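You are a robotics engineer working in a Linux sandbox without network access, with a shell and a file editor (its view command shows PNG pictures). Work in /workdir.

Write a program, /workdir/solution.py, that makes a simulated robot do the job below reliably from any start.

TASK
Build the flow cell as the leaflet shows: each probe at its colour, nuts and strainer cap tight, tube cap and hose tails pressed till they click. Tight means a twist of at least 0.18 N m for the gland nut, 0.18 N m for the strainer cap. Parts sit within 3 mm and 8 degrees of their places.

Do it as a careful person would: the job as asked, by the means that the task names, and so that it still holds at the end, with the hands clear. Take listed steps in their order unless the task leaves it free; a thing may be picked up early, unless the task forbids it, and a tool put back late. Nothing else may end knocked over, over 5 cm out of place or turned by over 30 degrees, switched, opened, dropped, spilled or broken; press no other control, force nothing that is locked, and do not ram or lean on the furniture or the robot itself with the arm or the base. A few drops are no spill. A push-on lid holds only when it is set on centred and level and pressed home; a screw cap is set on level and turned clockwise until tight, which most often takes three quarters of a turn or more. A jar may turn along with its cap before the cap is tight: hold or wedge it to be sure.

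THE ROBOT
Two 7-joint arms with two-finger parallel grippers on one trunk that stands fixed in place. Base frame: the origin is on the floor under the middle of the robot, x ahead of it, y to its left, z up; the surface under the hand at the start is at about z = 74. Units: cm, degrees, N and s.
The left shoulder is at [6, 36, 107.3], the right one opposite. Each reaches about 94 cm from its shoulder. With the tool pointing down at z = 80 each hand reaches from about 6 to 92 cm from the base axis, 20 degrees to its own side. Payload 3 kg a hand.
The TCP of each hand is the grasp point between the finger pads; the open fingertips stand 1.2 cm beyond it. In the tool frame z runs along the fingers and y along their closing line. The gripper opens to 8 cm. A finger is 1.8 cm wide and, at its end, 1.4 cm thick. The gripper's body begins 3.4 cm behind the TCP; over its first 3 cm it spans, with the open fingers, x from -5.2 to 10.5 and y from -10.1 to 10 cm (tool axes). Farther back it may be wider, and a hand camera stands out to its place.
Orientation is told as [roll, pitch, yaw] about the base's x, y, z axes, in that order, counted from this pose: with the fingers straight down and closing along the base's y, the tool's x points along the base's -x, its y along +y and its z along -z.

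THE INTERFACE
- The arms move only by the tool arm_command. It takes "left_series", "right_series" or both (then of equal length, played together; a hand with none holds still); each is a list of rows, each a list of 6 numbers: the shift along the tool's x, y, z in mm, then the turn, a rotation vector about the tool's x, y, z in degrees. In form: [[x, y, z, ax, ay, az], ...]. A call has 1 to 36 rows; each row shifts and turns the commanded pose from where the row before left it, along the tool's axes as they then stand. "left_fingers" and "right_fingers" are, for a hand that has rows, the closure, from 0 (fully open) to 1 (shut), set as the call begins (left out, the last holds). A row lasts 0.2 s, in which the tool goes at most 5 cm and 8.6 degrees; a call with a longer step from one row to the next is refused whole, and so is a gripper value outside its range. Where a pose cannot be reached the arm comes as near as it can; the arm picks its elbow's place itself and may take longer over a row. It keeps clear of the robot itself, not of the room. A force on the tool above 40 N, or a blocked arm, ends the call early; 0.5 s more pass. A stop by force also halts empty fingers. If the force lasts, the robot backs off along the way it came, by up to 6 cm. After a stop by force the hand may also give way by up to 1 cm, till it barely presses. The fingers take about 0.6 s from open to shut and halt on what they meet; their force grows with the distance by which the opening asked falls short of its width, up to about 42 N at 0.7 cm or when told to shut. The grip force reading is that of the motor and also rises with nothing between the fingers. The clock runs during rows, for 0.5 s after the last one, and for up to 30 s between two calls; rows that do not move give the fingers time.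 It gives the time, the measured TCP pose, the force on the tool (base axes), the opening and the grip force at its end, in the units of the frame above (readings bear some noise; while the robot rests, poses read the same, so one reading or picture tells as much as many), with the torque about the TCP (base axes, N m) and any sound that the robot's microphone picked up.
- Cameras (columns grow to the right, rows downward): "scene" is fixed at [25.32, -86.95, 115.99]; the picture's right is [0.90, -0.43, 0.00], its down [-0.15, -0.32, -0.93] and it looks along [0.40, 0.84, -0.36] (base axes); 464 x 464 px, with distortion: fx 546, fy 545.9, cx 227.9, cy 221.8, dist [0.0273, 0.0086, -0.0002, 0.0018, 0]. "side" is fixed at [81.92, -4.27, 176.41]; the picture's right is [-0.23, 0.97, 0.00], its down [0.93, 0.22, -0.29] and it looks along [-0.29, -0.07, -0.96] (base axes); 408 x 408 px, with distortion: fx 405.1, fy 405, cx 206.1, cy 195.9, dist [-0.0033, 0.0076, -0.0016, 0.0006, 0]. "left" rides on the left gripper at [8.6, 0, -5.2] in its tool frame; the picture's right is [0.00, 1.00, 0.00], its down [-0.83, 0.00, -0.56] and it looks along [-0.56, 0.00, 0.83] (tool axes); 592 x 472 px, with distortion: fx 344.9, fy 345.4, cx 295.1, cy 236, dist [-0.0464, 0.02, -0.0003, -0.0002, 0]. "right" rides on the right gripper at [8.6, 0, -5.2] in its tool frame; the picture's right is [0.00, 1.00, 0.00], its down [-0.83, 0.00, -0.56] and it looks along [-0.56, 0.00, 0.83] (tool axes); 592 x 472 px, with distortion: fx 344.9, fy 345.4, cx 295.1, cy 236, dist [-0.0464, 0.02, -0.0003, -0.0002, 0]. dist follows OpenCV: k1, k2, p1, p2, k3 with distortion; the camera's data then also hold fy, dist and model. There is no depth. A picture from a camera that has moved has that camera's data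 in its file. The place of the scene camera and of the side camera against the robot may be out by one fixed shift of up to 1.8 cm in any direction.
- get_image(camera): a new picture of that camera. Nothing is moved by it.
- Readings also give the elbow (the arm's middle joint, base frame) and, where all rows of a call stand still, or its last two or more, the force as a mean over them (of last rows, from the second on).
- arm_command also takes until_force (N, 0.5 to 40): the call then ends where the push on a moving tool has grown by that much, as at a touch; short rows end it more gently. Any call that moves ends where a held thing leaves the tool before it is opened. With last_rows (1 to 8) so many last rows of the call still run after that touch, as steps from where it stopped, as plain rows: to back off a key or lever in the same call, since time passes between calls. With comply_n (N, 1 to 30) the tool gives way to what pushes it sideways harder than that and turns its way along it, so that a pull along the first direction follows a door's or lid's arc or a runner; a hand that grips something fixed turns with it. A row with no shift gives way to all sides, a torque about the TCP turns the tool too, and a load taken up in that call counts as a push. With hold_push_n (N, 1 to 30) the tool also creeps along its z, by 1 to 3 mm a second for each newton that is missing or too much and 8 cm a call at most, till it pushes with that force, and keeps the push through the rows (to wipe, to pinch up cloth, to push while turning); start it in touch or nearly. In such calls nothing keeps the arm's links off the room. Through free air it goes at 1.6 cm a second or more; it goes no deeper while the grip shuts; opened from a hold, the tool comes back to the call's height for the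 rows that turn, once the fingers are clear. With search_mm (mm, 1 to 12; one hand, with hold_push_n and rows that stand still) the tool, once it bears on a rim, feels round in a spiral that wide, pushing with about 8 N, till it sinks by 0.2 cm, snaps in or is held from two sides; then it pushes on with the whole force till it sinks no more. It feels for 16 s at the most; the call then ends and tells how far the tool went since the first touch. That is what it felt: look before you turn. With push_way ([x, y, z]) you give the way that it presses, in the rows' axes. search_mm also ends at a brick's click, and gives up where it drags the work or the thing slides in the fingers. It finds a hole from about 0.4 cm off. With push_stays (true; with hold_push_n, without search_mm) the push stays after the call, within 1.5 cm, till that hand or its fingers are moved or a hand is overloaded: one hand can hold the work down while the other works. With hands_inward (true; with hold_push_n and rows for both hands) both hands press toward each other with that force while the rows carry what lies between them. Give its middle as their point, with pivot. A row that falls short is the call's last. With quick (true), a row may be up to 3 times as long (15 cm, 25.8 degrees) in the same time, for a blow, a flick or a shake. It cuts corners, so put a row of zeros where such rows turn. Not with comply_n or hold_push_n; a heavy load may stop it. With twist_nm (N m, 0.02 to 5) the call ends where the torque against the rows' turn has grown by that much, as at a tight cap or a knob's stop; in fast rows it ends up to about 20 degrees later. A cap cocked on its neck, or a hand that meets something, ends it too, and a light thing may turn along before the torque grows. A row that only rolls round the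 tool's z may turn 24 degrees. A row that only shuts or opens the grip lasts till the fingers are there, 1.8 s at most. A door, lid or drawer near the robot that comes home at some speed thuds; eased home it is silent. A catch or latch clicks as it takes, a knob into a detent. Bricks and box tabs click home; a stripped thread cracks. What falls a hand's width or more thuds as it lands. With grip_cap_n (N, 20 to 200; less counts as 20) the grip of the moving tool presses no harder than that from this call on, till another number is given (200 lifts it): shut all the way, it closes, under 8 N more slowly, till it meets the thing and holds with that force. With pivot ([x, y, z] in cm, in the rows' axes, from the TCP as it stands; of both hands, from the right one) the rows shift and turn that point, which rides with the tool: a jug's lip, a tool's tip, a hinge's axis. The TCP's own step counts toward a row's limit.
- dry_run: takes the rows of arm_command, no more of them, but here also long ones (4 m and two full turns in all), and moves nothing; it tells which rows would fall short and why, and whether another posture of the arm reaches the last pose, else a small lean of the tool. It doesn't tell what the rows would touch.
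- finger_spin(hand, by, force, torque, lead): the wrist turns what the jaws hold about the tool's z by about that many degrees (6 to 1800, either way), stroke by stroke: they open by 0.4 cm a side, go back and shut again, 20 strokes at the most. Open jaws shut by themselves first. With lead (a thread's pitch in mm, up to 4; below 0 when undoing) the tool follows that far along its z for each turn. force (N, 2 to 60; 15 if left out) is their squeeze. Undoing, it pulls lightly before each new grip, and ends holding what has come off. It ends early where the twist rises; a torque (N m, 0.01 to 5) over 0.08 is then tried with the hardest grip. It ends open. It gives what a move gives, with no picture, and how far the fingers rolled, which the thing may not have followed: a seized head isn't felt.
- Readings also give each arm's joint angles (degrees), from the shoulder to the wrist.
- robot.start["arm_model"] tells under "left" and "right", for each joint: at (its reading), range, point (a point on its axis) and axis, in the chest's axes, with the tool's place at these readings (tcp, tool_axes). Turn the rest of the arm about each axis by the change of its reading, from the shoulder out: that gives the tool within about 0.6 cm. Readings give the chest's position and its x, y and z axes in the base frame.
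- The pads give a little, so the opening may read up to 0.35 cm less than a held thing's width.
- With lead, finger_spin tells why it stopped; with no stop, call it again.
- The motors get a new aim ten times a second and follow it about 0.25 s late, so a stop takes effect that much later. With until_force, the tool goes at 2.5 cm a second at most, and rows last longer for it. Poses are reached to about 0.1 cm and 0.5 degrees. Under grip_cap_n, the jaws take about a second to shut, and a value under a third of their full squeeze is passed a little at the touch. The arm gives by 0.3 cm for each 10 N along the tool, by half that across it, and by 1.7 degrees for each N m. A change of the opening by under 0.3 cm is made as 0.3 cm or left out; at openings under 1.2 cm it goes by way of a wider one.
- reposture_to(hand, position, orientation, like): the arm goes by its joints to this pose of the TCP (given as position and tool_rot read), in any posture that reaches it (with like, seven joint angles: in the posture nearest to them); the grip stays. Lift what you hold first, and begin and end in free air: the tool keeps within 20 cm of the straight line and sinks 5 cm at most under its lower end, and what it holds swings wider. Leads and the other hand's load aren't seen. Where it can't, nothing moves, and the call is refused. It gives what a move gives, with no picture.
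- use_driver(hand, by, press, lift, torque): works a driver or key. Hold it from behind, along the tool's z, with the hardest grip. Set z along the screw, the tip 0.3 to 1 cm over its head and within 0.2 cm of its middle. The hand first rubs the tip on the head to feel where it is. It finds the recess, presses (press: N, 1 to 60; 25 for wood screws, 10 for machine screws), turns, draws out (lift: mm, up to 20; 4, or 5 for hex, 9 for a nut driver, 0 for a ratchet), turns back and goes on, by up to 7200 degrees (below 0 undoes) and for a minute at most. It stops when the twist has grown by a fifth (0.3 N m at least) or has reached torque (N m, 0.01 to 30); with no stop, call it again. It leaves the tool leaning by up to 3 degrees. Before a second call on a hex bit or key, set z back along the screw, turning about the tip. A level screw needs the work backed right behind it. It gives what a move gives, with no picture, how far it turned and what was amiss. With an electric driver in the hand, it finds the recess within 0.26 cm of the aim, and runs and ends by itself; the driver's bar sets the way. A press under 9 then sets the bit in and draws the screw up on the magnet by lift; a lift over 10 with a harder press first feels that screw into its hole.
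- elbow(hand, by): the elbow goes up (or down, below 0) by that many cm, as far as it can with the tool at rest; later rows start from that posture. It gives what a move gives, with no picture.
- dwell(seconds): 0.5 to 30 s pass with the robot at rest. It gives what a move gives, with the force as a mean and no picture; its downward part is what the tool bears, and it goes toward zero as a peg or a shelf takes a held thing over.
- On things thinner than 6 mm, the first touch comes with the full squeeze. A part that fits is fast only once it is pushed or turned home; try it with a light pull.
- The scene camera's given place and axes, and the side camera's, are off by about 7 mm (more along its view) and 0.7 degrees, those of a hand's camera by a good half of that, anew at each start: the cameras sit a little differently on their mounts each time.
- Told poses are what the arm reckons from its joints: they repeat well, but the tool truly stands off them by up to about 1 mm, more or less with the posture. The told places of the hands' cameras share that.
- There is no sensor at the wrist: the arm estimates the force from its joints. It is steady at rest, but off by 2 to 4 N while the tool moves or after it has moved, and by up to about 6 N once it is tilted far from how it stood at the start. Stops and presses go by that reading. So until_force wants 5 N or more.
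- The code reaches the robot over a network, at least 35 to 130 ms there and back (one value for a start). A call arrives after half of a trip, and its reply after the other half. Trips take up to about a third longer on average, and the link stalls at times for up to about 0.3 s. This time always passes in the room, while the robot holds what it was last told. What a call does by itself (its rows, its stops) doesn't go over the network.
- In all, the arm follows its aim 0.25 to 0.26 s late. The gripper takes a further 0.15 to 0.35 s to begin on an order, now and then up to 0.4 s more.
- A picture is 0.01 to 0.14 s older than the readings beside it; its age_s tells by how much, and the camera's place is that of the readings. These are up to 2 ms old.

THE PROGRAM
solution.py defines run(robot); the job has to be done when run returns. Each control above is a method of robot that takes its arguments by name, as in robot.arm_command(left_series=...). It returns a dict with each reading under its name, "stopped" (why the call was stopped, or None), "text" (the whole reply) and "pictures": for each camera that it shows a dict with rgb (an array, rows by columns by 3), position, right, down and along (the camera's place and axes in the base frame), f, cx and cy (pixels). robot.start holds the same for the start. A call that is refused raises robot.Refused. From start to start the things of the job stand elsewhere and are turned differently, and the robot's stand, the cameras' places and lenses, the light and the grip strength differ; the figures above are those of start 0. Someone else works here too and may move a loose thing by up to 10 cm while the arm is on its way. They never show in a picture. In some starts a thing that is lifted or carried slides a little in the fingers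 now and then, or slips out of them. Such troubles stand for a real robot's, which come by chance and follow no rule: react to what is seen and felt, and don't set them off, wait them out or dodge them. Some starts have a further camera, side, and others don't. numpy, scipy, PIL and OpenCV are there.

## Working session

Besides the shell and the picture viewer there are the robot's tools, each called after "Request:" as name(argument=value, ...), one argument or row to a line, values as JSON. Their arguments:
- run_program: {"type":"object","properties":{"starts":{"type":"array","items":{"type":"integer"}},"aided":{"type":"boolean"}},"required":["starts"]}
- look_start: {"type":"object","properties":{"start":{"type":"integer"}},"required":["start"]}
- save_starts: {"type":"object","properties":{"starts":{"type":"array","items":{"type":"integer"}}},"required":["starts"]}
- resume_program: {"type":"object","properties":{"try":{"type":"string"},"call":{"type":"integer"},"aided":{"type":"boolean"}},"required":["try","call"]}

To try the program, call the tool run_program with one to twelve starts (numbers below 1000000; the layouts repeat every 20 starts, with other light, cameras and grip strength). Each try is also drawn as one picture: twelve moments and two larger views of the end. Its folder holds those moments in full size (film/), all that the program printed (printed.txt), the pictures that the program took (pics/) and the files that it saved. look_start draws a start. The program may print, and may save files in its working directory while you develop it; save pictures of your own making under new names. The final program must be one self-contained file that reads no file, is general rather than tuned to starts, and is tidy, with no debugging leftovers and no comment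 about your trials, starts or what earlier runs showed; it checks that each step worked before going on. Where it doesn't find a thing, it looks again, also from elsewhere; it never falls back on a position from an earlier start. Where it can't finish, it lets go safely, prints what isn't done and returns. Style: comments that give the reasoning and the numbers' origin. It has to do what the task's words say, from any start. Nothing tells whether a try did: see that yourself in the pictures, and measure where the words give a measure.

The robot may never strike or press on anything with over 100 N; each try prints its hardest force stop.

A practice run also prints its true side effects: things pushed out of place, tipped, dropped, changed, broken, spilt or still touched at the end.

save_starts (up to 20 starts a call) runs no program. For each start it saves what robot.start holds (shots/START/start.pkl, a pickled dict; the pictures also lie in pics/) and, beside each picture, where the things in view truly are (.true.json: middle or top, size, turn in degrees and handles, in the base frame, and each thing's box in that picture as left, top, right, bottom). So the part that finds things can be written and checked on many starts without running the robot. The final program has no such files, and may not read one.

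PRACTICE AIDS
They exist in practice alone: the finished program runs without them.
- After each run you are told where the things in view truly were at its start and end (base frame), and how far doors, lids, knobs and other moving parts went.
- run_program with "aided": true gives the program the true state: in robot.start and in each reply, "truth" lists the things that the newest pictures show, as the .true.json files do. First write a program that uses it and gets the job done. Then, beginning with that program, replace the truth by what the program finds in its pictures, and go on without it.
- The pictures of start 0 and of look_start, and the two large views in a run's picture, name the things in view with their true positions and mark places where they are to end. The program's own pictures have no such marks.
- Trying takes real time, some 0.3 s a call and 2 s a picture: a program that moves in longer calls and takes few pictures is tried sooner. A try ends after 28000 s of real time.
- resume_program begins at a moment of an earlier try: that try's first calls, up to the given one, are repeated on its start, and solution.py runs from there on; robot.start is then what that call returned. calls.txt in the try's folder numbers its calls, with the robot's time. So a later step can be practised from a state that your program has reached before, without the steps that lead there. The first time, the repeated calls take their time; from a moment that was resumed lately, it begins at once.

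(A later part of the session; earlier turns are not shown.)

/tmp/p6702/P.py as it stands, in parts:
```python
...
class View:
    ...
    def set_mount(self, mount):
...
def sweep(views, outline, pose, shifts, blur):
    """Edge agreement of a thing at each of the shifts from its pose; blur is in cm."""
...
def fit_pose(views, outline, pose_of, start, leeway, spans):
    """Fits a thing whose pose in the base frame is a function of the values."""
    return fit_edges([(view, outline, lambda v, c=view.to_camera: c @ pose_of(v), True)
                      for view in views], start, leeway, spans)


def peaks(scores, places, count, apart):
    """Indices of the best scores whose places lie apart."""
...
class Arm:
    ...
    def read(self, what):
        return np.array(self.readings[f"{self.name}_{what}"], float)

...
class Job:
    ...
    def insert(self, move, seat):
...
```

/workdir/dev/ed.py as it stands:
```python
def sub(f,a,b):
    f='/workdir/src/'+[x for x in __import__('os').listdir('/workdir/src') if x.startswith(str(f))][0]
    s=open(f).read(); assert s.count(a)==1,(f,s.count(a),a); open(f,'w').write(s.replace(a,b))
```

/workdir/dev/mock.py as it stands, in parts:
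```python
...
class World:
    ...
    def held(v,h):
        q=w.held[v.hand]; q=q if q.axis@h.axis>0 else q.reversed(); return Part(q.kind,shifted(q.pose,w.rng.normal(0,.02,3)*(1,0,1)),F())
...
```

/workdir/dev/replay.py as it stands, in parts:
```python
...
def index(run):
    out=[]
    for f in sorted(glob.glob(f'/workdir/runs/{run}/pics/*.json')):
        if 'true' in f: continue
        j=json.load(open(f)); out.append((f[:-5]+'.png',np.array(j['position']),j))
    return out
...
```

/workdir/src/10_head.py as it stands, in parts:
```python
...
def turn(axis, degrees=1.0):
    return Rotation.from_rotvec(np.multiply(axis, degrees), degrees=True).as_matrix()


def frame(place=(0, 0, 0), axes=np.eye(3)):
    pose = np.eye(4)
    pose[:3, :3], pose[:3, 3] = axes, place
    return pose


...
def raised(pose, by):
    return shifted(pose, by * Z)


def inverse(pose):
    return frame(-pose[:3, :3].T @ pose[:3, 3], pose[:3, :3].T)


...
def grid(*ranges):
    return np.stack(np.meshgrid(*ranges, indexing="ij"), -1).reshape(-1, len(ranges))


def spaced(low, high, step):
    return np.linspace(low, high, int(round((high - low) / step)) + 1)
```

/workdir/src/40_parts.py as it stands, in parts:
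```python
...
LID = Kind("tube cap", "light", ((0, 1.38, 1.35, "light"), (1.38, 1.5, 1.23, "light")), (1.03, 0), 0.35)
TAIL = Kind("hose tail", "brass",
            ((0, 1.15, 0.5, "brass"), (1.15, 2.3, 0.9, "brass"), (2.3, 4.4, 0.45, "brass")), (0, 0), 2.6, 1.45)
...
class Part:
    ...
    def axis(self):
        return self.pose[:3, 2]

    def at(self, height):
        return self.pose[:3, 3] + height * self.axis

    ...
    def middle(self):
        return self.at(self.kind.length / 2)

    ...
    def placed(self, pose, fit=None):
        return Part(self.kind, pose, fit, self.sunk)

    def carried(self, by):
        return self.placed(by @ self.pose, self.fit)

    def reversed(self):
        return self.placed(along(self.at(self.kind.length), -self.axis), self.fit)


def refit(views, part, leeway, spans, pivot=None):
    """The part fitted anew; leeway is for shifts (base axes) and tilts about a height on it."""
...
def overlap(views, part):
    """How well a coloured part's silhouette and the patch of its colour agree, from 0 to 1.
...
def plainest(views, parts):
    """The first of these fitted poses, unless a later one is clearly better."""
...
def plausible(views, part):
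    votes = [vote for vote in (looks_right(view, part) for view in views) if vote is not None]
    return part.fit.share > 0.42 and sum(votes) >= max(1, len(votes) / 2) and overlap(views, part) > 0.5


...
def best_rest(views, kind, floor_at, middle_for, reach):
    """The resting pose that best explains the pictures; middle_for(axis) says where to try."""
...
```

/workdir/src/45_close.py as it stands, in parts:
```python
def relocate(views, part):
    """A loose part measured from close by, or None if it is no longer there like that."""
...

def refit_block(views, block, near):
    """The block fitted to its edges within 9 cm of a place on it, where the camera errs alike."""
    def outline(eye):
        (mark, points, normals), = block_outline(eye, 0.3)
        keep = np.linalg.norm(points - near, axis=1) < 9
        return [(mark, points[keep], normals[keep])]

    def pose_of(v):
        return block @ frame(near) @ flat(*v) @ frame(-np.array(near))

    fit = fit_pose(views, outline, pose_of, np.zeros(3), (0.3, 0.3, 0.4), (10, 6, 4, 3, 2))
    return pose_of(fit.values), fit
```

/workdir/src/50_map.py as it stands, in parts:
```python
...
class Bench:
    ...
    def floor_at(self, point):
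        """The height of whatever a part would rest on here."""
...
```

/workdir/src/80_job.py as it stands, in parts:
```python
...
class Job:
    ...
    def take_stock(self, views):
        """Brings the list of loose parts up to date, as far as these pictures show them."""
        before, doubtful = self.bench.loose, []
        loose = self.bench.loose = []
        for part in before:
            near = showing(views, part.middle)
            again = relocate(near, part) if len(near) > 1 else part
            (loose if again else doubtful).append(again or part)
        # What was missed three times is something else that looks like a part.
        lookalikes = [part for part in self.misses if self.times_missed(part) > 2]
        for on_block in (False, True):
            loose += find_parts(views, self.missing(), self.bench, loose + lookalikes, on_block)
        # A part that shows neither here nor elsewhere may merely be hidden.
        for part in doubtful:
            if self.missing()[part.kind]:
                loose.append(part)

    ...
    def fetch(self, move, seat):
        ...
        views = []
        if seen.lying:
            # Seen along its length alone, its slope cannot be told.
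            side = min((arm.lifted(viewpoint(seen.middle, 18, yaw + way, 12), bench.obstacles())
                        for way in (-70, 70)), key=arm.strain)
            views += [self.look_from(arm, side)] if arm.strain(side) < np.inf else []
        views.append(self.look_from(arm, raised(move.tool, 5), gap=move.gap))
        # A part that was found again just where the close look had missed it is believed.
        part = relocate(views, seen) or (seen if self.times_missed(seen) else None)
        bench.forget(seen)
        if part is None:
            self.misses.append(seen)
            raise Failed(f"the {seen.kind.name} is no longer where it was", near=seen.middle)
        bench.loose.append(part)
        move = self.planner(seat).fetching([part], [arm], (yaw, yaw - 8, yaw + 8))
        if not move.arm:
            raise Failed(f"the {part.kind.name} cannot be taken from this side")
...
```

```bash
cd /workdir && cat src/60_arm.py src/50_map.py
```

```text
# ------------------------------------------------------------ hands and arms

CARRY = 87.3          # whatever travels stays above this: the finished cell is 86 high
GIVE = 0.015          # cm by which the arm yields sideways to a newton
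# An arm waits far enough out that joint 2 is well off zero; there, joints 1 and 3 would line up.
HOME, HOME_JOINTS = np.array([63, 57, 98]), [-20, 15, 0, 113, 0, 52, -20]


@lru_cache(4096)
def tool_axes(yaw, lean):
    """The fingers always close along a level line. A positive lean raises the camera's side."""
    return turn(Z, yaw) @ turn(Y, lean) @ FINGERS_DOWN


def yaw_and_lean(tool):
    return np.degrees([np.arctan2(-tool[0, 1], tool[1, 1]), np.arctan2(tool[2, 0], -tool[2, 2])])


def overhang(lean):
    """How far the lowest corner of a finger (1.2 long, 1.8 wide) is below the TCP."""
    return 1.2 * np.cos(np.radians(lean)) + 0.9 * abs(np.sin(np.radians(lean)))


def shell(low, high, step):
    """Points on the faces of a box."""
    points = grid(*(spaced(a, b, step) for a, b in zip(low, high)))
    return points[((points == low) | (points == high)).any(1)]


def hand_body():
    """The hand without its fingers, in the tool frame; the housing thickens toward the wrist."""
    housing = shell((-2.1, -10.2, -10), (2.1, 10.2, -3.4), 1.05)
    housing[:, 0] *= 1 + 0.08 * (-3.4 - housing[:, 2])
    wrist = [ring(z * Z, 4.6, 1, 1.5)[0] for z in spaced(-26, -10, 2)]
    return np.vstack([housing, *wrist,
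                      shell((-5.2, -1.6, -8), (-2.7, 1.6, -4), 0.8),        # box opposite the camera
                      shell((7.5, -1.7, -8), (10.9, 1.7, -4.6), 0.85),      # camera
                      shell((2.5, -1.2, -9.5), (7.5, 1.2, -7.3), 1.2)])     # its strut


HAND_BODY = hand_body()
WRIST_BALL = 6.5 * unit(shell((-1, -1, -1), (1, 1, 1), 0.4))


@lru_cache(64)
def finger_points(gap):
    """A finger is 1.45 thick at its tip and 3 at its root."""
    finger = shell((-0.9, 0, -3.3), (0.9, 1.45, 1.2), 0.45)
    finger[:, 1] = gap / 2 + finger[:, 1] * (1 + 0.24 * (1.2 - finger[:, 2]))
    return np.vstack([finger, finger * (1, -1, 1)])


def endwise(held):
    """Whether the pads bear on a held part's ends; otherwise they bear on its sides."""
    return abs(held.axis[1]) > 0.7


def contact(held, margin=0.0):
    """The width of a held part between the pads, and the length along which they touch it."""
    if endwise(held):
        return held.kind.length, 2 * held.kind.drums[0][2]
    heights = np.arange(0.025, held.kind.length, 0.05)
    x, _, z = (held.at(0) + heights[:, None] * held.axis).T
    heights = heights[(abs(x) < 0.9 + margin) & (z > -0.65 - margin) & (z < 1.2 + margin)]
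    radii = np.array([max(radius for low, high, radius, _ in held.kind.drums if low <= height <= high)
                      for height in heights] + [0])
    return 2 * radii.max(), 0.05 * np.sum(radii[:-1] == radii.max())


def viewpoint(point, distance, yaw, lean):
    """The tool pose that has a point at this distance, a little above the picture's middle."""
    axes = tool_axes(yaw, lean)
    return frame(point - axes @ moved(TOLD_MOUNT, distance * unit((0, -0.1, 1))), axes)


class Arm:
    """One arm: its readings, its motions and its camera."""

    def __init__(self, robot, name, readings):
        self.robot, self.name, self.side, self.readings = robot, name, SIDE[name], readings
        self.shoulder = np.array([6, 36 * self.side, 107.3])
        self.home = frame(HOME * (1, self.side, 1), tool_axes(0, 0))
        self.mount = TOLD_MOUNT
        self.offset = np.zeros(3)    # makes both arms agree on where the block is
        self.bias = np.zeros(3)      # of the position reading against the camera's exact place
        self.aim = self.pose         # the commanded pose, to which all rows are added
        self.held = None             # the part in the fingers, in the tool frame
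        self.held_gap = 0.0
        self.heard = ""
        self.mishaps = []            # poses in which something went wrong
        self.wound_up = False        # a joint has run into its limit

    def read(self, what):
        return np.array(self.readings[f"{self.name}_{what}"], float)

    @property
    def pose(self):
        axes = Rotation.from_euler("xyz", self.read("tool_rot"), degrees=True).as_matrix() @ FINGERS_DOWN
        return frame(self.read("position") - self.bias + self.offset, axes)

    @property
    def gap(self):
        return float(self.read("finger_gap"))

    @property
    def parked(self):
        return norm((self.aim - self.home)[:3, 3]) < 2

    def posture(self, tool):
        """With the elbow up: the wrist centre, its distance from the shoulder, its roll and its bend.

        From arm_model: upper arm 32.7, forearm 39.3; the wrist centre lies 20.7 behind the TCP
        and 8.8 to the side of the tool's axis from which the forearm comes.
        """
        pointing = tool[:3, 2]
        hub = wrist = tool[:3, 3] - 20.7 * pointing
        for _ in range(3):
            span = norm(wrist - self.shoulder)
            line = (wrist - self.shoulder) / span
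            droop = np.arccos(min(1, (39.3 ** 2 + span ** 2 - 32.7 ** 2) / (2 * 39.3 * span)))
            forearm = np.cos(droop) * line - np.sin(droop) * unit(Z - line[2] * line)
            out = unit(forearm - (forearm @ pointing) * pointing)
            wrist = hub - 8.8 * out
        roll = np.degrees(np.arctan2(-out @ tool[:3, 1], -out @ tool[:3, 0]))
        bend = angle_between(forearm, pointing) * np.sign(out[:2] @ line[:2])
        return wrist, norm(wrist - self.shoulder), wrapped(self.side * roll + 45) - 45, bend

    def strain(self, tool):
        """What a pose costs the arm; infinite if it, or the way down to it, is out of reach.

        The arm is straight at 72; joint 7 rolls from -209 to 119; a nearly straight wrist
        makes the joints whirl; and the other hand waits beyond y = 30. A pose like one
        that has failed costs more, so that the next attempt is made another way.
        """
        cost = 1.5 * sum(norm((tool - pose)[:2, 3]) < 3 and norm((tool - pose)[:3, :3]) < 0.8
                         for pose in self.mishaps)
        for pose in (tool, raised(tool, max(0, 95 - tool[2, 3]))):
            _, span, roll, bend = self.posture(pose)
            if span > 70.7 or bend < 14 or not -195 < roll < 105 or self.side * pose[1, 3] < -30:
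                return np.inf
            cost += max(0, span - 66) / 8 + max(0, 30 - bend) / 24 + abs(roll + 20) / 400
        return cost + 0.5 * self.parked

    def within_reach(self, tool):
        """The pose, drawn toward the shoulder as far as need be."""
        while self.posture(tool)[1] > 70.7:
            tool = shifted(tool, unit((self.shoulder - tool[:3, 3]) * (1, 1, 0)))
        return tool

    def in_passing(self, tool):
        """A pose on the way, set more upright where the wrist would be nearly straight."""
        yaw, lean = yaw_and_lean(tool)
        while self.posture(tool)[3] < 40 and abs(lean) > 3:
            lean *= 0.85
            tool = frame(tool[:3, 3], tool_axes(yaw, lean))
        return self.within_reach(tool)

    def unwrapped_yaw(self, tool):
        """The tool's yaw counted so that going from one to another keeps joint 7 in its range."""
        yaw = yaw_and_lean(tool)[0]
        about = bearing(tool[:3, 3] - self.shoulder) + self.side * self.posture(tool)[2]
        return about + wrapped(yaw - about)

    def send(self, rows, gap=None, **options):
        """Plays rows; returns why they were stopped, if they were."""
        if gap is not None:
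            options[f"{self.name}_fingers"] = float(np.clip(1 - gap / 8, 0, 1))
        for first in range(0, len(rows), 36):
            series = np.array(rows[first:first + 36], float).tolist()
            reply = self.robot.arm_command(**{f"{self.name}_series": series}, **options)
            self.readings.update(reply)
            self.heard += str(reply.get("heard", ""))
            stopped = reply["stopped"] or ("out of reach" if "out of reach" in reply["text"] else None)
            if stopped:
                self.aim = self.pose
                break
        if self.held and self.gap < self.held_gap - 0.45:
            name, self.held = self.held.kind.name, None
            raise Failed(f"the {name} slipped out of the {self.name} hand", near=self.aim[:3, 3])
        return stopped

    def follow(self, poses, step=4.6, still=0, **options):
        rows = []
        for pose in poses:
            shift = pose[:3, 3] - self.aim[:3, 3]
            spin = Rotation.from_matrix(self.aim[:3, :3].T @ pose[:3, :3]).as_rotvec(degrees=True)
            count = int(max(norm(shift) / step, norm(spin) / 8.5)) + 1
            rows += [[*(10 * shift / count @ self.aim[:3, :3] @ turn(spin, k / count)), *spin / count]
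                     for k in range(count)]
            self.aim = pose
        return self.send(rows + [[0] * 6] * still, **options)

    def go(self, *poses, **options):
        """A move through free air."""
        stopped = self.follow(poses, **options)
        if stopped == "out of reach":
            stopped = self.follow(poses[-1:], **options)
        if stopped == "out of reach":
            self.wound_up = True
            self.mishaps.append(poses[-1])
            raise Failed(f"the {self.name} hand does not reach its pose")
        if stopped:
            self.follow([], still=2)     # time for emptied fingers to shut, so that a slip shows
            raise Failed(f"the {self.name} hand was stopped on its way ({stopped})", near=self.aim[:3, 3])

    def lifted(self, tool, prisms):
        """The pose raised until the hand and its load are above all things and clear of the leaflet."""
        points = [HAND_BODY, finger_points(2.0)] + ([self.held.skin()] if self.held else [])
        points = moved(tool, np.vstack(points))
        rise = max(0, CARRY - points[:, 2].min())
        while room(points + rise * Z, (1.5, 1.0), prisms) < 1:
            rise += 1
        return raised(tool, rise)

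    def travel(self, goal, prisms, **options):
        """Straight up, over, and straight down; a goal close by is approached directly."""
        if self.wound_up:
            self.park(prisms)
        ends = [(*self.lifted(pose, prisms)[:3, 3], self.unwrapped_yaw(pose), yaw_and_lean(pose)[1])
                for pose in (self.aim, goal)]
        change = np.subtract(*ends)
        if norm(goal[:2, 3] - self.aim[:2, 3]) > 2 or norm(change[3:]) > 12:
            count = int(max(norm(change[:3]) / 4.2, norm(change[3:]) / 8.3)) + 2
            way = [self.lifted(frame(point[:3], tool_axes(*point[3:])), prisms)
                   for point in np.linspace(*ends, count)]
            way[1:-1] = [self.lifted(self.in_passing(pose), prisms) for pose in way[1:-1]]
            if way[0][2, 3] > self.aim[2, 3] + 0.3:
                self.go(way[0])
            if way[-1][2, 3] < goal[2, 3] + 0.3:
                return self.go(*way[1:-1], goal, **options)
            self.go(*way[1:], gap=options.get("gap"))
        return self.go(goal, **options)

    def park(self, prisms):
        """Goes home, and there puts the elbow back up: the reach is reckoned for that posture."""
        if self.parked and not self.wound_up:
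            return
        self.wound_up = False
        try:
            self.travel(self.home, prisms)
        except Failed:
            if not self.wound_up:
                raise
            # A move by the joints may sink 5 on its way.
            self.follow([raised(self.lifted(self.aim, prisms), 6)])
        if self.wound_up or abs(self.read("joint angles") - HOME_JOINTS).max() > 35:
            self.wound_up = False
            try:
                reply = self.robot.reposture_to(hand=self.name, position=self.home[:3, 3].tolist(),
                                                orientation=[0, 0, 0], like=HOME_JOINTS)
            except self.robot.Refused:
                reply = self.robot.elbow(hand=self.name, by=10)
            self.readings.update(reply)
            self.aim = self.pose

    def look(self):
        """A picture. Its camera's place has no noise, so it also tells where the tool really is."""
        picture = self.robot.get_image(camera=self.name)["pictures"][self.name]
        view = View(picture, self.mount, self.gap, self.offset)
        self.bias = self.bias + 0.3 * (self.pose - view.tool)[:3, 3]
        self.aim = view.tool
        return view

    def grip(self, held):
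        """Shuts the fingers; the opening tells whether the part is between them."""
        width = contact(held)[0]
        self.follow([], still=1, gap=0, grip_cap_n=20 if held.kind in DELICATE else 200)
        if self.gap > width + 0.2:
            self.follow([], still=3)
        # The pads give by up to 0.35.
        if not width - 0.35 < self.gap < width + 0.2:
            message = f"the fingers shut to {self.gap:.1f} cm, but the {held.kind.name} is {width:.1f} wide"
            self.release(max(width, self.gap) + 0.7)
            raise Failed(message, near=self.aim[:3, 3])
        self.held, self.held_gap = held, self.gap

    def release(self, gap):
        self.held = None
        self.follow([], still=1, gap=gap)

    def lower(self, goal, step, force=8):
        """A guarded move; returns how far short of the goal a touch ended it."""
        self.follow([goal], step, until_force=force)
        return norm((self.aim - goal)[:3, 3])

    def feel_in(self):
        """Lets a part that bears on a rim feel its way into the opening."""
        self.follow([], still=3, hold_push_n=10, search_mm=3, push_way=(-self.aim[2, :3]).tolist())
        self.aim = self.pose

    def press(self):
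        """Pushes down, some 4 N more at each step, until it clicks or nears the 40 N limit.

        The arm bends outward under the load. That would jam the part, so each step also
        gives way to the sideways force.
        """
        unloaded = self.read("ft_force")
        for _ in range(16):
            force = self.read("ft_force") - unloaded
            if self.clicked or force[2] > 33:
                break
            if self.follow([shifted(self.aim, GIVE * force * (1, 1, 0) - 0.2 * Z)], still=1):
                break
        self.follow([self.pose], still=1)

    @property
    def clicked(self):
        return "snap" in self.heard or "click" in self.heard

    def roll(self, degrees, step=24, lead=0.0, **options):
        """Rolls the tool, clockwise if positive, and advances it by lead for each turn."""
        count = int(abs(degrees) / step) + 1
        advance = lead * degrees / 360
        self.aim = self.aim @ frame(advance * Z, turn(Z, degrees))
        return self.send([[0, 0, 10 * advance / count, 0, 0, degrees / count]] * count, **options)


# ------------------------------------------------------- what is on the bench

def corners(low, high):
    return grid(*zip(low, high)).astype(float)


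def prism(pose, x, y, half_x, half_y, top, radius=0.0):
    """An obstacle: a rounded rectangle, solid from its top down.

    A hand that is clear of such shapes can always rise straight up and come straight down.
    """
    return (*moved(pose, (x, y, 0))[:2], *pose[:2, 0], half_x, half_y, radius, top)


def part_prisms(part):
    level, steep = norm(part.axis[:2]), abs(part.axis[2])
    prisms = []
    for low, high, radius, _ in part.kind.drums:
        pose = flat(*part.at((low + high) / 2)[:2], bearing(part.axis))
        half, top = level * (high - low) / 2, max(part.at(low)[2], part.at(high)[2]) + level * radius
        prisms.append(prism(pose, 0, 0, half, 0, top, radius) if steep > 0.7
                      else prism(pose, 0, 0, half + steep * radius, radius, top))
    return prisms


def distances(points, prisms):
    """How far each point lies beside each prism."""
    x, y, cos, sin, half_x, half_y, radius, _ = prisms.T
    x, y = points[:, :1] - x, points[:, 1:2] - y
    return np.maximum(np.hypot(np.maximum(abs(x * cos + y * sin) - half_x, 0),
                               np.maximum(abs(y * cos - x * sin) - half_y, 0)) - radius, 0)


def room(points, margins, prisms):
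    """The least clearance of the points, in units of their margins (sideways, upward)."""
    middle = points.mean(0, keepdims=True)
    prisms = prisms[(distances(middle, prisms)[0] < np.linalg.norm((points - middle)[:, :2], axis=1).max() + 3)
                    & (prisms[:, -1] > points[:, 2].min() - 1.5)]
    above = np.maximum(points[:, 2:] - prisms[:, -1], 0)
    return float(np.hypot(distances(points, prisms) / margins[0], above / margins[1]).min(initial=3.0))


@dataclass
class Bench:
    block: np.ndarray = None
    leaflet: np.ndarray = None
    trays: dict = field(default_factory=dict)
    loose: list = field(default_factory=list)
    fitted: dict = field(default_factory=dict)     # the part in each seat

    @staticmethod
    def covers(point):
        return 36 < point[0] < 92 and abs(point[1]) < 72

    def floor_at(self, point):
        """The height of whatever a part would rest on here."""
        x, y, _ = moved(inverse(self.block), point)
        for (*centre, top), _, outer in PORTS.values():
            if norm(np.subtract(centre, (x, y))) < outer + 0.4:
                return top
        if abs(x) < PLATE[0] and abs(y) < PLATE[1]:
            return BAR[1][2] if BAR[0][1] < y < BAR[1][1] else PLATE[2]
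        on_tray = any((abs(moved(inverse(tray), point)[:2]) < TRAY[:2]).all() for tray in self.trays.values())
        return TRAY_FLOOR if on_tray else TABLE

    def open_area(self, view, on_block=False):
        """Where a picture can show a loose part: the leaflet and the labels have parts' colours."""
        area = view.free.copy()
        behind = LEAFLET[[1, 3]] * (1, 1, 0) + TABLE * Z
        view.paint(area, moved(self.leaflet, np.vstack([LEAFLET, behind])), 0)
        if not on_block:
            view.paint(area, moved(self.block, corners((*-PLATE[:2], TABLE), PLATE)), 0)
            view.paint(area, moved(self.block, corners(BAR[0], (*BAR[1][:2], 79.8))), 0)
        for part in self.fitted.values():
            view.paint(area, part.skin(None, 0.2), 0)
        return area

    def move_block(self, pose):
        self.fitted = {seat: part.carried(pose @ inverse(self.block)) for seat, part in self.fitted.items()}
        self.block = pose

    def forget(self, part):
        same = [other for other in self.loose if other.kind is part.kind]
        self.loose.remove(min(same, key=lambda other: norm(other.middle - part.middle)))

    def obstacles(self):
        prisms = [prism(np.eye(4), 0, 0, 200, 200, TABLE)]
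        if self.block is not None:
            prisms += [prism(self.block, 0, 0, *PLATE), prism(self.block, 0, 1, 14.1, 2.4, BAR[1][2])]
            prisms += [prism(self.block, x, y, 0, 0, top, outer) for (x, y, top), _, outer in PORTS.values()]
        if self.leaflet is not None:
            # A stair of ten steps covers the slope; a ledge holds the leaflet's foot.
            for up in np.arange(10)[:, None] / 10 * LEAFLET_UP:
                prisms.append(prism(self.leaflet, up[0] + 8, 0, 8, LEAFLET_HALF + 0.5,
                                    LEAFLET[0, 2] + up[2] + LEAFLET_UP[2] / 10))
            prisms.append(prism(self.leaflet, 0, 0, 1.5, LEAFLET_HALF + 0.5, TABLE + 1))
        for side, tray in self.trays.items():
            prisms.append(prism(tray, 0, 0, *TRAY[:2], TRAY_FLOOR))
            for k in (1, -1):
                prisms += [prism(tray, k * (TRAY[0] - 0.15), 0, 0.15, *TRAY[1:]),
                           prism(tray, 0, k * (TRAY[1] - 0.15), TRAY[0], 0.15, TRAY[2])]
            prisms += [prism(tray, x, y, 0, 0, top, outer) for x, y, top, _, outer in HOLDERS[side]]
        for part in (*self.loose, *self.fitted.values()):
            prisms += part_prisms(part)
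        return np.float32(prisms)
```

```bash
cd /workdir && cat src/30_bench.py; cat dev/t27.py dev/replay.py; cat dev/build.sh; cat dev/hook*.py
```

```text
# ------------------------------------------------- block, trays and leaflet

# The block's frame: x runs toward the OUT end, z is the base frame's.
PLATE = np.array([14.48, 5.98, 75.48])
BAR = (-14.1, -1.4, PLATE[2]), (14.1, 3.4, 78.5)
# Middle of each opening's rim, its bore's radius and its outer radius.
PORTS = {
    "strainer": ((-12, 1, 79.6), 0.95, 1.35), "sight": ((12, 1, 78.78), 1.05, 1.35),
    0: ((-6, 1, 79.8), 0.89, 1.25), 1: ((0, 1, 79.8), 0.89, 1.25), 2: ((6, 1, 79.8), 0.89, 1.25),
    "in": ((-12, -4, 77.2), 0.53, 0.98), "out": ((12, -4, 77.2), 0.53, 0.98),
}
BLOCK_LEVELS = (PLATE[2], 77.2, 78.5, 79.8)     # on which a fallen part may come to lie
LABELS = [np.array([x, -0.855, 78.5]) for x in (-6, 0, 6)]


@lru_cache(None)
def block_edges(step):
    """Edges of the block, and for each the way in which its face falls off, if any."""
    bar = joined(rectangle(np.array([0, 1, 78.5]), 14.1, 2.4, 1, step))
    plate = joined(rectangle(PLATE[2] * Z, *PLATE[:2], -1, step))
    marks = [side for label in LABELS for side in rectangle(label, 1.795, 0.445, -1, step)]
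    for x in (-8.8, 8.8):
        marks += rectangle(np.array([x, -4, PLATE[2]]), 1.205, 0.555, 1, step)
    marks = joined(marks + [ring(centre, bore, -1, step / 2) for centre, bore, _ in PORTS.values()])
    return (*joined([bar, plate, marks]), np.vstack([-bar[2], plate[2], 0 * marks[2]]))


def block_outline(eye, step=0.5):
    points, tangents, brighter, falls = block_edges(step)
    # An edge above a wall that faces the eye has too little contrast.
    keep = ((eye - points) * falls).sum(1) <= 0
    keep &= box_entry(eye, points, *BAR) > 0.995
    for (x, y, top), _, outer in PORTS.values():
        keep &= drum_entry(eye - (x, y, 0), points - (x, y, 0), TABLE, top, outer) > 0.995
    return [("light", points[keep], edge_normals(eye, points, tangents, brighter)[keep])]


def find_block(views):
    """(x, y, yaw) of the block, anywhere on the bench between the trays."""
    return search_bench(views, lambda eye: block_outline(eye, 1.5), (46, 78), (-26, 26), (-180, 177))


def label_colours(views, block):
    """The colour of the label at each of the three probe ports."""
    names = ("blue", "yellow", "red")
    votes = np.zeros((3, 3))
    for view in views:
        for port, label in enumerate(LABELS):
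            colour = view.colour(moved(block, label + grid(spaced(-1.6, 1.6, 0.2), (-0.3, 0.3), [0])))
            if colour is not None:
                votes[port] += [MARKS[name] @ colour / colour.mean() for name in names]
    order = max(permutations(range(3)), key=lambda order: votes[range(3), order].sum())
    return [names[k] for k in order]


def pad_outline(eye, gap):
    """The borders of the black finger pads, in the tool frame."""
    pieces = []
    for side in (1, -1):
        inner, face, heel = (side * (gap / 2 + y) for y in (0.2, 0.94, 0.8))
        pieces += [straight((0.92, face, -0.55), (0.92, face, 0.87), side * Y, 0.1),
                   straight((0.92, inner, 0.92), (0.92, face, 0.92), Z, 0.1),
                   straight((-0.65, heel, -0.65), (0.82, heel, -0.65), side * Y, 0.1),
                   straight((-0.75, inner, -0.65), (-0.75, heel, -0.65), -X, 0.1)]
    points, tangents, brighter = joined(pieces)
    return [("light", points, edge_normals(eye, points, tangents, brighter))]


def calibrate(views, block):
    """The camera's true mount, and the fit of the block (x, y, yaw, z) that goes with it.

    Seen from several sides the block fixes the mount's tilt and its place across the tool;
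    the finger pads tie the camera to the very fingers that will hold the parts. The mount
    is off by millimetres, which is up to 25 pixels at the pads: hence the wide first rounds.
    """
    def mount(v):
        return TOLD_MOUNT @ frame(v[4:7], turn(v[7:10]))

    blocks = [(view, block_outline, lambda v, t=view.tool: inverse(t @ mount(v)) @ flat(*v[:4]), True)
              for view in views]
    pads = [(view, lambda eye, gap=view.gap: pad_outline(eye, gap), lambda v: inverse(mount(v)), False)
            for view in views]
    leeway = [2, 2, 3, 0.1, 0.5, 0.5, 0.5, 0.7, 0.7, 0.7]
    fit = fit_edges(blocks, [*block, 0, 0, 0, 0, 0, 0, 0], leeway, (14, 12, 10, 8, 6, 4, 3))
    fit = fit_edges(blocks + pads, fit.values, leeway, (12, 9, 6, 4, 3, 2, 2))
    return mount(fit.values), fit


# A tray's frame lies in its middle; holders are (x, y, top, bore, outer radius).
TRAY = np.array([10.25, 11.75, 75.1])
TRAY_FLOOR = 74.5
HOLDERS = {
    "left": [(6.6, y, 76.4, 0.7, 1.0) for y in (-7, 0, 7)],
    "right": [(6.6, 0, 76.0, 1.08, 1.35), (-6.6, 7, 75.5, 0.55, 0.85),
              (-6.6, 0, 75.5, 0.55, 0.85), (-6.6, -7, 74.9, 0.63, 0.9)],
}


def tray_outline(eye, side):
    """The dark tray against the table: the foot of its near walls, the rim of its far ones."""
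    points, tangents, brighter = joined(rectangle(0 * Z, *TRAY[:2], -1, 1.0))
    points[:, 2] = np.where(((eye - points) * brighter).sum(1) > 0, TABLE + 0.2, TRAY[2] - 0.1)
    rings = [ring((x, y, top), bore, -1) for x, y, top, bore, _ in HOLDERS[side] if x < 0]
    points, tangents, brighter = joined([(points, tangents, brighter), *rings])
    return [("light", points, edge_normals(eye, points, tangents, brighter))]


def find_tray(views, side):
    return search_bench(views, lambda eye: tray_outline(eye, side), (48, 76),
                        sorted(SIDE[side] * np.array([10, 55])), (-30, 30))


# The leaflet leans back; its frame lies in the middle of its lower edge, x away from the robot.
LEAFLET_HALF = 21.0
LEAFLET_UP = 29.7 * np.array([np.cos(np.radians(60)), 0, np.sin(np.radians(60))])
LEAFLET = np.array([(0, k * LEAFLET_HALF, TABLE + 0.55) + up * LEAFLET_UP for k in (1, -1) for up in (0, 1)])


def leaflet_outline(eye):
    left, left_top, right, right_top = LEAFLET
    points, tangents, brighter = joined([
        straight(left, right, LEAFLET_UP, 1.0), straight(left, left_top, -Y, 1.0),
        straight(right, right_top, Y, 1.0)])
    return [("light", points, edge_normals(eye, points, tangents, brighter))]


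def find_leaflet(views):
    return search_bench(views, leaflet_outline, (70, 94), (-26, 26), (-24, 24))


# re-run refit_held on all logged looks with a held part; compare with logged result and truth
from replay import *
import re
for R in sys.argv[1:]:
    lines=open(f'/workdir/runs/{R}/log.txt').read().split('\n')
    for i,l in enumerate(lines):
        m=re.match(r'\s*(\d+).*= refit_held <(.*?) \[(.*?)\] ax\[(.*?)\]( sh\S+)?>',l)
        if not m: continue
        n=int(m[1]); k=KN[m[2]]
        try: v=look(R,n)
        except (FileNotFoundError,AssertionError): continue
        old=Part(k,along(np.array(m[3].split(),float),np.array(m[4].split(),float)))
        t0=time.time(); h=refit_held(v,v.held); dt=time.time()-t0
        if h is None: print(R[-2:],n,k.name,'NONE old',m[5]); continue
        a=angle_between(h.axis,old.axis); a=min(a,180-a) if k.alike else a
        if norm(h.middle-old.middle)>.08 or a>2.5:
            print(R[-2:],n,k.name,'prior',v.held.middle,round(hold_angle(v.held)),'old',old.middle,round(hold_angle(old)),m[5],'new',h.middle,round(hold_angle(h)),f'sh{h.fit.share:.2f} ov{overlap([v],h.carried(v.tool)):.2f} {dt:.1f}s',flush=True)
from prog import *
import json,glob,functools
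from PIL import Image
KN={k.name:k for k in KINDS}
@functools.lru_cache(None)
def index(run):
    out=[]
    for f in sorted(glob.glob(f'/workdir/runs/{run}/pics/*.json')):
        if 'true' in f: continue
        j=json.load(open(f)); out.append((f[:-5]+'.png',np.array(j['position']),j))
    return out
def pp(t): return None if t is None else Part(KN[t[0]],t[1],None,t[2])
def look(run,n):
    d=load(f'/workdir/runs/{run}/look{n:04d}.pk'); pic=dict(d['pic'])
    ns=sorted(int(f[-7:-3]) for f in glob.glob(f'/workdir/runs/{run}/look*.pk'))
    I=[e for e in index(run) if not e[0].split('/')[-1].startswith('000')]
    e=I[ns.index(n)] if len(I)==len(ns) else min(I,key=lambda e:norm(e[1]-pic['position']))
    assert norm(e[1]-pic['position'])<.03
    pic['rgb']=np.array(Image.open(e[0]).convert('RGB'))
    v=View(pic,d['mount'],d['gap'],d['offset']); v.truth=d['truth']; v.hand=d['hand']; v.held=pp(d['held']); v.file=e[0]
    seats=leaflet_steps(['blue','yellow','red']); v.seats=seats
    v.bench=Bench(d['block'],d['leaflet'],d['trays'],[pp(t) for t in d['loose']],{seats[k]:pp(t) for k,t in d['fitted'].items()})
    return v
def crop(v,point,half=70,scale=3,items=(),gain=1.2):
    im=draw(v,items,scale,gain,mask=False); c=(v.project(np.array([point]))[0]*scale).astype(int); h=int(half*scale)
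    im=cv2.copyMakeBorder(im,h,h,h,h,cv2.BORDER_CONSTANT); c=np.clip(c,0,np.array(im.shape[1::-1])-2*h)
    return im[c[1]:c[1]+2*h,c[0]:c[0]+2*h].copy()
def sheet(ims,name,cols=4,labels=None):
    ims=[i.copy() for i in ims]
    for k,i in enumerate(ims):
        if labels: cv2.putText(i,str(labels[k]),(5,18),0,.55,(0,255,255),2)
    ims+=[0*ims[0]]*(-len(ims)%cols)
    cv2.imwrite(f'/workdir/v/{name}.png',np.vstack([np.hstack(ims[k:k+cols]) for k in range(0,len(ims),cols)]))
#!/bin/bash
cd /workdir; cat src/*.py > solution.py; [ -n "$1" ] && cat dev/$1.py >> solution.py; python3 -m py_compile solution.py && wc -l solution.py


# ---- dev hook (not part of the final program)
import pickle as _pk, traceback as _tb, time as _tm
np.set_printoptions(precision=2, suppress=True, linewidth=200)
_S = dict(n=0, t=0.0, job=None, truth=None)
def _log(*a):
    with open('log.txt', 'a') as f: print(f"{_S['n']:4d} {_S['t']:6.1f}", *a, file=f)
def _pp(p): return None if p is None else (p.kind.name, p.pose, p.sunk)
def _d(x):
    if isinstance(x, Part): return f"<{x.kind.name} {x.at(0)} ax{x.axis}" + (f" sh{x.fit.share:.2f}>" if x.fit else ">")
    if isinstance(x, Move): return f"[{x.cost:.1f} {x.arm.name} {x.tool[:3,3]} {yaw_and_lean(x.tool).round()} gap{x.gap:.1f}]" if x.arm else f"[{x.cost:.1f}]"
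    if isinstance(x, Fit): return f"fit{x.values} sh{x.share:.2f}"
    if isinstance(x, Arm): return x.name
    if isinstance(x, (list, tuple)): return ' '.join(_d(y) for y in x)
    if isinstance(x, np.ndarray): return f"{x[:3,3]}" if x.shape == (4, 4) else str(x) if x.size < 5 else ''
    if isinstance(x, float): return f"{x:.2f}"
    return str(x) if isinstance(x, (Seat, int, str, type(None))) else ''
class _Proxy:
    def __init__(s, r): s._r = r; s.start = r.start; s.Refused = r.Refused
    def __getattr__(s, name):
        def call(**k):
            o = getattr(s._r, name)(**k); _S['n'] += 1; _S['t'] = o.get('time_s', _S['t']); j = _S['job']
            if name == 'get_image':
                h = k['camera']; a = [a for a in j.arms if a.name == h][0]; b = j.bench
                _pk.dump(dict(pic={q: v for q, v in o['pictures'][h].items() if q != 'rgb'}, hand=h, gap=a.gap, mount=a.mount, offset=a.offset, held=_pp(a.held), truth=o.get('truth'),
                              block=b.block, leaflet=b.leaflet, trays=b.trays, loose=[_pp(p) for p in b.loose], fitted={j.seats.index(q): _pp(p) for q, p in b.fitted.items()}), open(f"look{_S['n']:04d}.pk", 'wb'))
                _log('  look', h, a.pose[:3, 3])
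            elif name == 'arm_command':
                h = 'left' if 'left_series' in k else 'right'
                x = {q: v for q, v in k.items() if 'series' not in q and q != 'push_way'}
                _log('   ', h[0], len(k[h + '_series']), x or '', np.array(o[h + '_position']), np.array(o[h + '_tool_rot']), 'F', np.array(o[h + '_ft_force']), 'T', o[h + '_ft_torque'][2], 'g', o[h + '_finger_gap'], o[h + '_finger_force'], o.get('heard') or '', (o['stopped'] or '')[:110], 'OUT-OF-REACH' * ('out of reach' in o['text']))
            else: _log('   ', name)
            return o
        return call
def _wrap(owner, name, before):
    f = owner[name] if isinstance(owner, dict) else getattr(owner, name)
    def g(*a, **k):
        if before: _log('>>', name, _d(a[1:]))
        try: r = f(*a, **k)
        except Failed as e:
            if before: _log('!!', name, e)
            raise
        if not before: _log('  =', name, _d(r))
        return r
    owner.__setitem__(name, g) if isinstance(owner, dict) else setattr(owner, name, g)
for _n in 'relocate refit_held refit_block find_in_port find_parts calibrate find_block find_tray find_leaflet label_colours'.split(): _wrap(globals(), _n, False)
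for _n in 'survey review search inspect fetch put_down hand_over insert press_home tighten find_block_again'.split(): _wrap(Job, _n, True)
for _n in 'lower'.split(): _wrap(Arm, _n, False)
_init = Job.__init__
def _init2(s, r): _init(s, r); _S['job'] = s
Job.__init__ = _init2
_run = run
def run(robot):
    try: _run(_Proxy(robot))
    finally: print(f"sim {_S['t']:.0f}s calls {_S['n']} cpu {_tm.process_time():.0f}s")


# ---- dev hook (not part of the final program)
import pickle as _pk, traceback as _tb, time as _tm
np.set_printoptions(precision=2, suppress=True, linewidth=200)
_S = dict(n=0, t=0.0, job=None, truth=None)
def _log(*a):
    with open('log.txt', 'a') as f: print(f"{_S['n']:4d} {_S['t']:6.1f}", *a, file=f)
def _pp(p): return None if p is None else (p.kind.name, p.pose, p.sunk)
def _d(x):
    if isinstance(x, Part): return f"<{x.kind.name} {x.at(0)} ax{x.axis}" + (f" sh{x.fit.share:.2f}>" if x.fit else ">")
    if isinstance(x, Move): return f"[{x.cost:.1f} {x.arm.name} {x.tool[:3,3]} {yaw_and_lean(x.tool).round()} gap{x.gap:.1f}]" if x.arm else f"[{x.cost:.1f}]"
    if isinstance(x, Fit): return f"fit{x.values} sh{x.share:.2f}"
    if isinstance(x, Arm): return x.name
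    if isinstance(x, (list, tuple)): return ' '.join(_d(y) for y in x)
    if isinstance(x, np.ndarray): return f"{x[:3,3]}" if x.shape == (4, 4) else str(x) if x.size < 5 else ''
    if isinstance(x, float): return f"{x:.2f}"
    return str(x) if isinstance(x, (Seat, int, str, type(None))) else ''
class _Proxy:
    def __init__(s, r): s._r = r; s.start = r.start; s.Refused = r.Refused
    def __getattr__(s, name):
        def call(**k):
            o = getattr(s._r, name)(**k); _S['n'] += 1; _S['t'] = o.get('time_s', _S['t']); j = _S['job']
            if name == 'get_image':
                h = k['camera']; a = [a for a in j.arms if a.name == h][0]; b = j.bench
                _pk.dump(dict(pic={q: v for q, v in o['pictures'][h].items() if q != 'rgb'}, hand=h, gap=a.gap, mount=a.mount, offset=a.offset, held=_pp(a.held), truth=o.get('truth'),
                              block=b.block, leaflet=b.leaflet, trays=b.trays, loose=[_pp(p) for p in b.loose], fitted={j.seats.index(q): _pp(p) for q, p in b.fitted.items()}), open(f"look{_S['n']:04d}.pk", 'wb'))
                _log('  look', h, a.pose[:3, 3])
            elif name == 'arm_command':
                h = 'left' if 'left_series' in k else 'right'
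                x = {q: v for q, v in k.items() if 'series' not in q and q != 'push_way'}
                _log('   ', h[0], len(k[h + '_series']), x or '', np.array(o[h + '_position']), np.array(o[h + '_tool_rot']), 'F', np.array(o[h + '_ft_force']), 'T', o[h + '_ft_torque'][2], 'g', o[h + '_finger_gap'], o[h + '_finger_force'], o.get('heard') or '', (o['stopped'] or '')[:110], 'OUT-OF-REACH' * ('out of reach' in o['text']))
            else: _log('   ', name)
            return o
        return call
def _wrap(owner, name, before):
    f = owner[name] if isinstance(owner, dict) else getattr(owner, name)
    def g(*a, **k):
        if before: _log('>>', name, _d(a[1:]))
        try: r = f(*a, **k)
        except Failed as e:
            if before: _log('!!', name, e)
            raise
        if not before: _log('  =', name, _d(r))
        return r
    owner.__setitem__(name, g) if isinstance(owner, dict) else setattr(owner, name, g)
for _n in 'relocate refit_held refit_block find_in_port find_parts calibrate find_block find_tray find_leaflet label_colours'.split(): _wrap(globals(), _n, False)
for _n in 'survey review search inspect fetch put_down hand_over insert press_home tighten find_block_again'.split(): _wrap(Job, _n, True)
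for _n in 'lower'.split(): _wrap(Arm, _n, False)
_init = Job.__init__
def _init2(s, r): _init(s, r); _S['job'] = s
Job.__init__ = _init2
_run = run
def run(robot):
    try: _run(_Proxy(robot))
    finally: print(f"sim {_S['t']:.0f}s calls {_S['n']} cpu {_tm.process_time():.0f}s")
def _build(self):
    if not any(self.attempt("Survey", self.survey, swivel) for swivel in (0, 15)): raise Lost("block")
    self.attempt("Search", self.search, KINDS)
    for seat in self.seats:
        if seat.mate and not seat.mate.done: continue
        bad = 0
        for _ in range(20):
            try: bad += not self.attempt(f"At {seat}", self.advance, seat)
            except Lost as e: print(e); break
            if seat.done or bad > 3 or _S['t'] > 1250: break
        for arm in self.arms:
            if arm.held: self.attempt("Letting go", self.put_down, arm)
        if _S['t'] > 1250: break
Job.build = _build
```

```bash
cd /workdir && cp -r src /tmp/src_bak_ctx7 && cat > /tmp/ed1.py <<'EOF'
import sys
sys.path.insert(0,'dev')
from ed import sub
s=open('src/45_close.py').read()
i=s.index('def refit_block')
new='''def relocate(views, part, floor_at):
    """A loose part measured from close by, or None if it is no longer there."""
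    kind, shifts = part.kind, grid(spaced(-1.2, 1.2, 0.1), spaced(-1.2, 1.2, 0.1), [0])
    tried = []
    for heading in (0, -10, 10, -20, 20) if part.lying else (0,):
        turned = part.carried(frame(part.middle, turn(Z, heading)) @ frame(-part.middle))
        scores = sweep(views, part.outline, turned.pose, shifts, 0.08)
        tried.append((scores.max(), turned.carried(frame(shifts[scores.argmax()]))))
    leeway = (0.3, 0.3, 0.12, 4, 4) if part.lying else (0.3, 0.3, 0.05, 1, 1)
    again = refit(views, max(tried, key=lambda pair: pair[0])[1], leeway, (6, 4, 3, 2))
    found = [again] if plausible(views, again) else []

    def middle_for(axis):
        return np.append(part.middle[:2], floor_at(part.middle) + (kind.length / 2 if axis[2] else kind.radius))

    # From afar, the way in which a part lies may have been mistaken.
    if part.lying or not found or overlap(views, again) < 0.9:
        found += filter(None, [best_rest(views, kind, floor_at, middle_for, 1.5)])
    return plainest(views, found) if found else None


def refit_held(view, held):
    """A part measured in the fingers, in the tool frame; None if the picture does not show it there.

    The pads leave it free only to slide and to swing in their own plane. A slide along the
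    line of sight hardly shows in one picture, so it is taken to slide the way it hangs.
    """
    kind, down = held.kind, -view.tool[2, :3]
    pivot = held.at(np.clip((0.5 * Z - held.at(0)) @ held.axis, 0, kind.length))
    # The pads shade the part's sides, so a strip of 0.25 beside each is left out.
    view = copy(view)
    view.gap -= 0.5
    view.set_mount(view.mount)

    def slid(part, v):
        shift = v[0] * down + v[1] * np.cross(Y, down) + v[2] * Y
        return view.tool @ frame(pivot + shift, turn(Y, v[3])) @ frame(-pivot) @ part.pose

    def outline(eye):
        # Against the bench the white cap may be the darker of the two.
        return [("either" if kind is LID else mark, *edge) for mark, *edge in held.outline(eye)]

    def fitted(part, swing, slide):
        leeway = (0.3, 0.02, 0.02, 1) if kind.stubby else (0.3, 0.03 + 0.1 * abs(held.axis[0]), 0.02, 3)
        fit = fit_pose([view], outline, partial(slid, part), (slide, 0, 0, swing), leeway, (6, 4, 3, 2))
        return part.placed(slid(part, fit.values), fit)

    # The plainest explanations come first: as it was, slid, swung, and end for end.
    swings, slides = spaced(-45, 45, 15 if kind.stubby else 3), spaced(-0.8, 2.0, 0.05)
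    places, fits = grid(swings, slides), [fitted(held, 0, 0)]
    for part in (held, held.reversed()) if kind is TAIL else (held,):
        scores = np.hstack([sweep([view], outline, slid(part, (0, 0, 0, swing)), -slides[:, None] * Z, 0.06)
                            for swing in swings])
        likely = (peaks(np.where(places[:, 0] == 0, scores, -np.inf), places, 2, 0.4)
                  + peaks(scores, places * (0.03, 1), 4, 0.4))
        fits += [fitted(part, *places[k]) for k in dict.fromkeys(likely)]
    best = plainest([view], fits)
    return best.carried(inverse(view.tool)) if best.fit.share > 0.35 and overlap([view], best) > 0.7 else None


def find_in_port(views, part, depth):
    """A part at its place in a port, or up to depth above it; None if it is not there."""
    shifts = grid([0], [0], spaced(-0.2, depth, 0.1))
    scores = sweep(views, part.outline, part.pose, shifts, 0.08)
    fits = [refit(views, part.placed(raised(part.pose, rise)), (0.04, 0.04, 0.3, 1.5, 1.5), (6, 4, 3, 2))
            for rise in (0, shifts[scores.argmax(), 2])]
    # A hose tail that lies across its socket has edges much like those of one that stands in it.
    fits = [fit for fit in fits if plausible(views, fit) and (fit.kind is not TAIL or overlap(views, fit) > 0.85)]
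    return max(fits, key=partial(merit, views), default=None)


'''
open('src/45_close.py','w').write(new+s[i:])
sub(80,"again = relocate(near, part) if","again = relocate(near, part, self.bench.floor_at) if")
sub(80,"part = relocate(views, seen) or","part = relocate(views, seen, bench.floor_at) or")
EOF
python3 /tmp/ed1.py && cat dev/prog.py | head -40 && cat dev/two.sh && time python3 dev/t27.py 011_start67 011_start62 2>&1 | tail -40
```

```text
"""loads src/*.py into one module P"""
import glob,types,sys,pickle,time,numpy as np,cv2
sys.path.insert(0,'/workdir/dev')
from mont import mont
src=''.join(open(f).read() for f in sorted(glob.glob('/workdir/src/*.py')))
import os; os.makedirs(f'/tmp/p{os.getpid()}',exist_ok=True); open(f'/tmp/p{os.getpid()}/P.py','w').write(src); sys.path.insert(0,f'/tmp/p{os.getpid()}'); sys.dont_write_bytecode=True
import P
from P import *
np.set_printoptions(precision=2,suppress=True,linewidth=190)
def load(f): return pickle.load(open(f,'rb'))
def start(s): return load(f'/workdir/data/{s}/start.pk')
def view(f,mount=TOLD_MOUNT):
    d=load(f); h='left' if 'left' in f.split('/')[-1] else 'right' if 'right' in f.split('/')[-1] else None
    if h is None: h=min(('left','right'),key=lambda h:norm(np.array(d['last'][h+'_position'])-d['pic']['position']))
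    v=View(d['pic'],mount,d['last'][h+'_finger_gap']); v.truth=d.get('truth'); v.hand=h; return v
def draw(v,items,scale=1.5,gain=1.2,mask=True):
    im=np.clip(v.rgb[:,:,::-1]*gain,0,255).astype(np.uint8)
    if mask: im[v.free==0]=im[v.free==0]//2+np.uint8([40,0,0])
    im=cv2.resize(im,None,fx=scale,fy=scale,interpolation=cv2.INTER_CUBIC)
    for outline,pose,*c in items:
        ic=v.to_camera@pose
        for mark,pts,n in traced(outline,ic):
            for p in v.lens(moved(ic,pts)):
                if abs(p).max()<5000: cv2.circle(im,tuple((((p+.5)*scale-.5)*16).astype(int)),14,c[0] if c else (0,255,0),-1,cv2.LINE_AA,4)
    return im
NAMES={'probe seal':SEAL,'acidity probe':PROBES['blue'],'oxygen probe':PROBES['yellow'],'conductivity probe':PROBES['red'],'gland nut':NUT,'strainer screen':SCREEN,'strainer cap':CAP,'sight tube':TUBE,'meter float':FLOAT,'tube cap':LID,'hose tail':TAIL}
WANT={'left':{SEAL:3,NUT:3,**{k:1 for k in PROBES.values()}},'right':{SCREEN:1,CAP:1,TUBE:1,FLOAT:1,LID:1,TAIL:2}}
def bench_of(s):
    cal=load('/workdir/dev/cal.pkl'); T={**load('/workdir/dev/trays20.pkl'),**load('/workdir/dev/trays30.pkl')}
    return Bench(flat(*cal[s,'left'][1][:3]),flat(*T[s,'leftL']),{h:flat(*T[s,h]) for h in SIDE})
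def state(p): return 'U' if p.upright else 'L' if p.lying else 'I'
#!/bin/bash
export OMP_NUM_THREADS=1 OPENBLAS_NUM_THREADS=1
python3 $1 20 30 "${@:2}" > /tmp/a.txt 2>&1 & python3 $1 30 40 "${@:2}" > /tmp/b.txt 2>&1; wait; cat /tmp/a.txt /tmp/b.txt
67 330 strainer cap prior [0.01 0.   1.7 ] 0 old [-0.17 -0.01  1.84] 9  sh0.70 new [-0.02  0.01  1.71] 1 sh0.47 ov0.93 0.1s
62 140 red probe prior [-0.04 -0.02  2.55] 0 old [-0.05 -0.02  2.55] -1  sh0.73 new [-0.23  0.    2.68] 6 sh0.72 ov0.93 0.3s
62 381 sight tube prior [0.08 0.02 3.62] 1 old [0.04 0.02 3.65] 1  sh0.42 new [-1.94  0.01  4.86] 41 sh0.53 ov1.00 0.2s
62 434 hose tail prior [-0.7   0.    0.59] -102 old [-0.49  0.01  1.26] -132  sh0.79 new [-0.74 -0.01  0.64] -101 sh0.73 ov0.98 0.2s
62 437 hose tail prior [-0.49  0.01  1.26] -132 old [-0.48  0.02  1.26] -132  sh0.64 new [-0.93  0.01  0.77] -100 sh0.75 ov0.96 0.2s
62 447 hose tail prior [ 0.01 -0.    1.82] 0 old [-0.08  0.02  1.79] 1  sh0.53 new [-0.01 -0.    1.5 ] -22 sh0.58 ov0.91 0.2s
62 450 hose tail prior [-0.07  0.02  1.79] 1 old [-0.1   0.03  1.77] 1  sh0.58 new [-0.15  0.01  2.55] -177 sh0.61 ov0.85 0.2s
62 452 hose tail prior [-0.09  0.03  1.77] 1 old [-0.09  0.03  1.76] 2  sh0.60 new [0.13 0.03 1.75] -9 sh0.59 ov0.96 0.2s
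real	0m21.326s
user	0m21.541s
sys	0m0.224s
```

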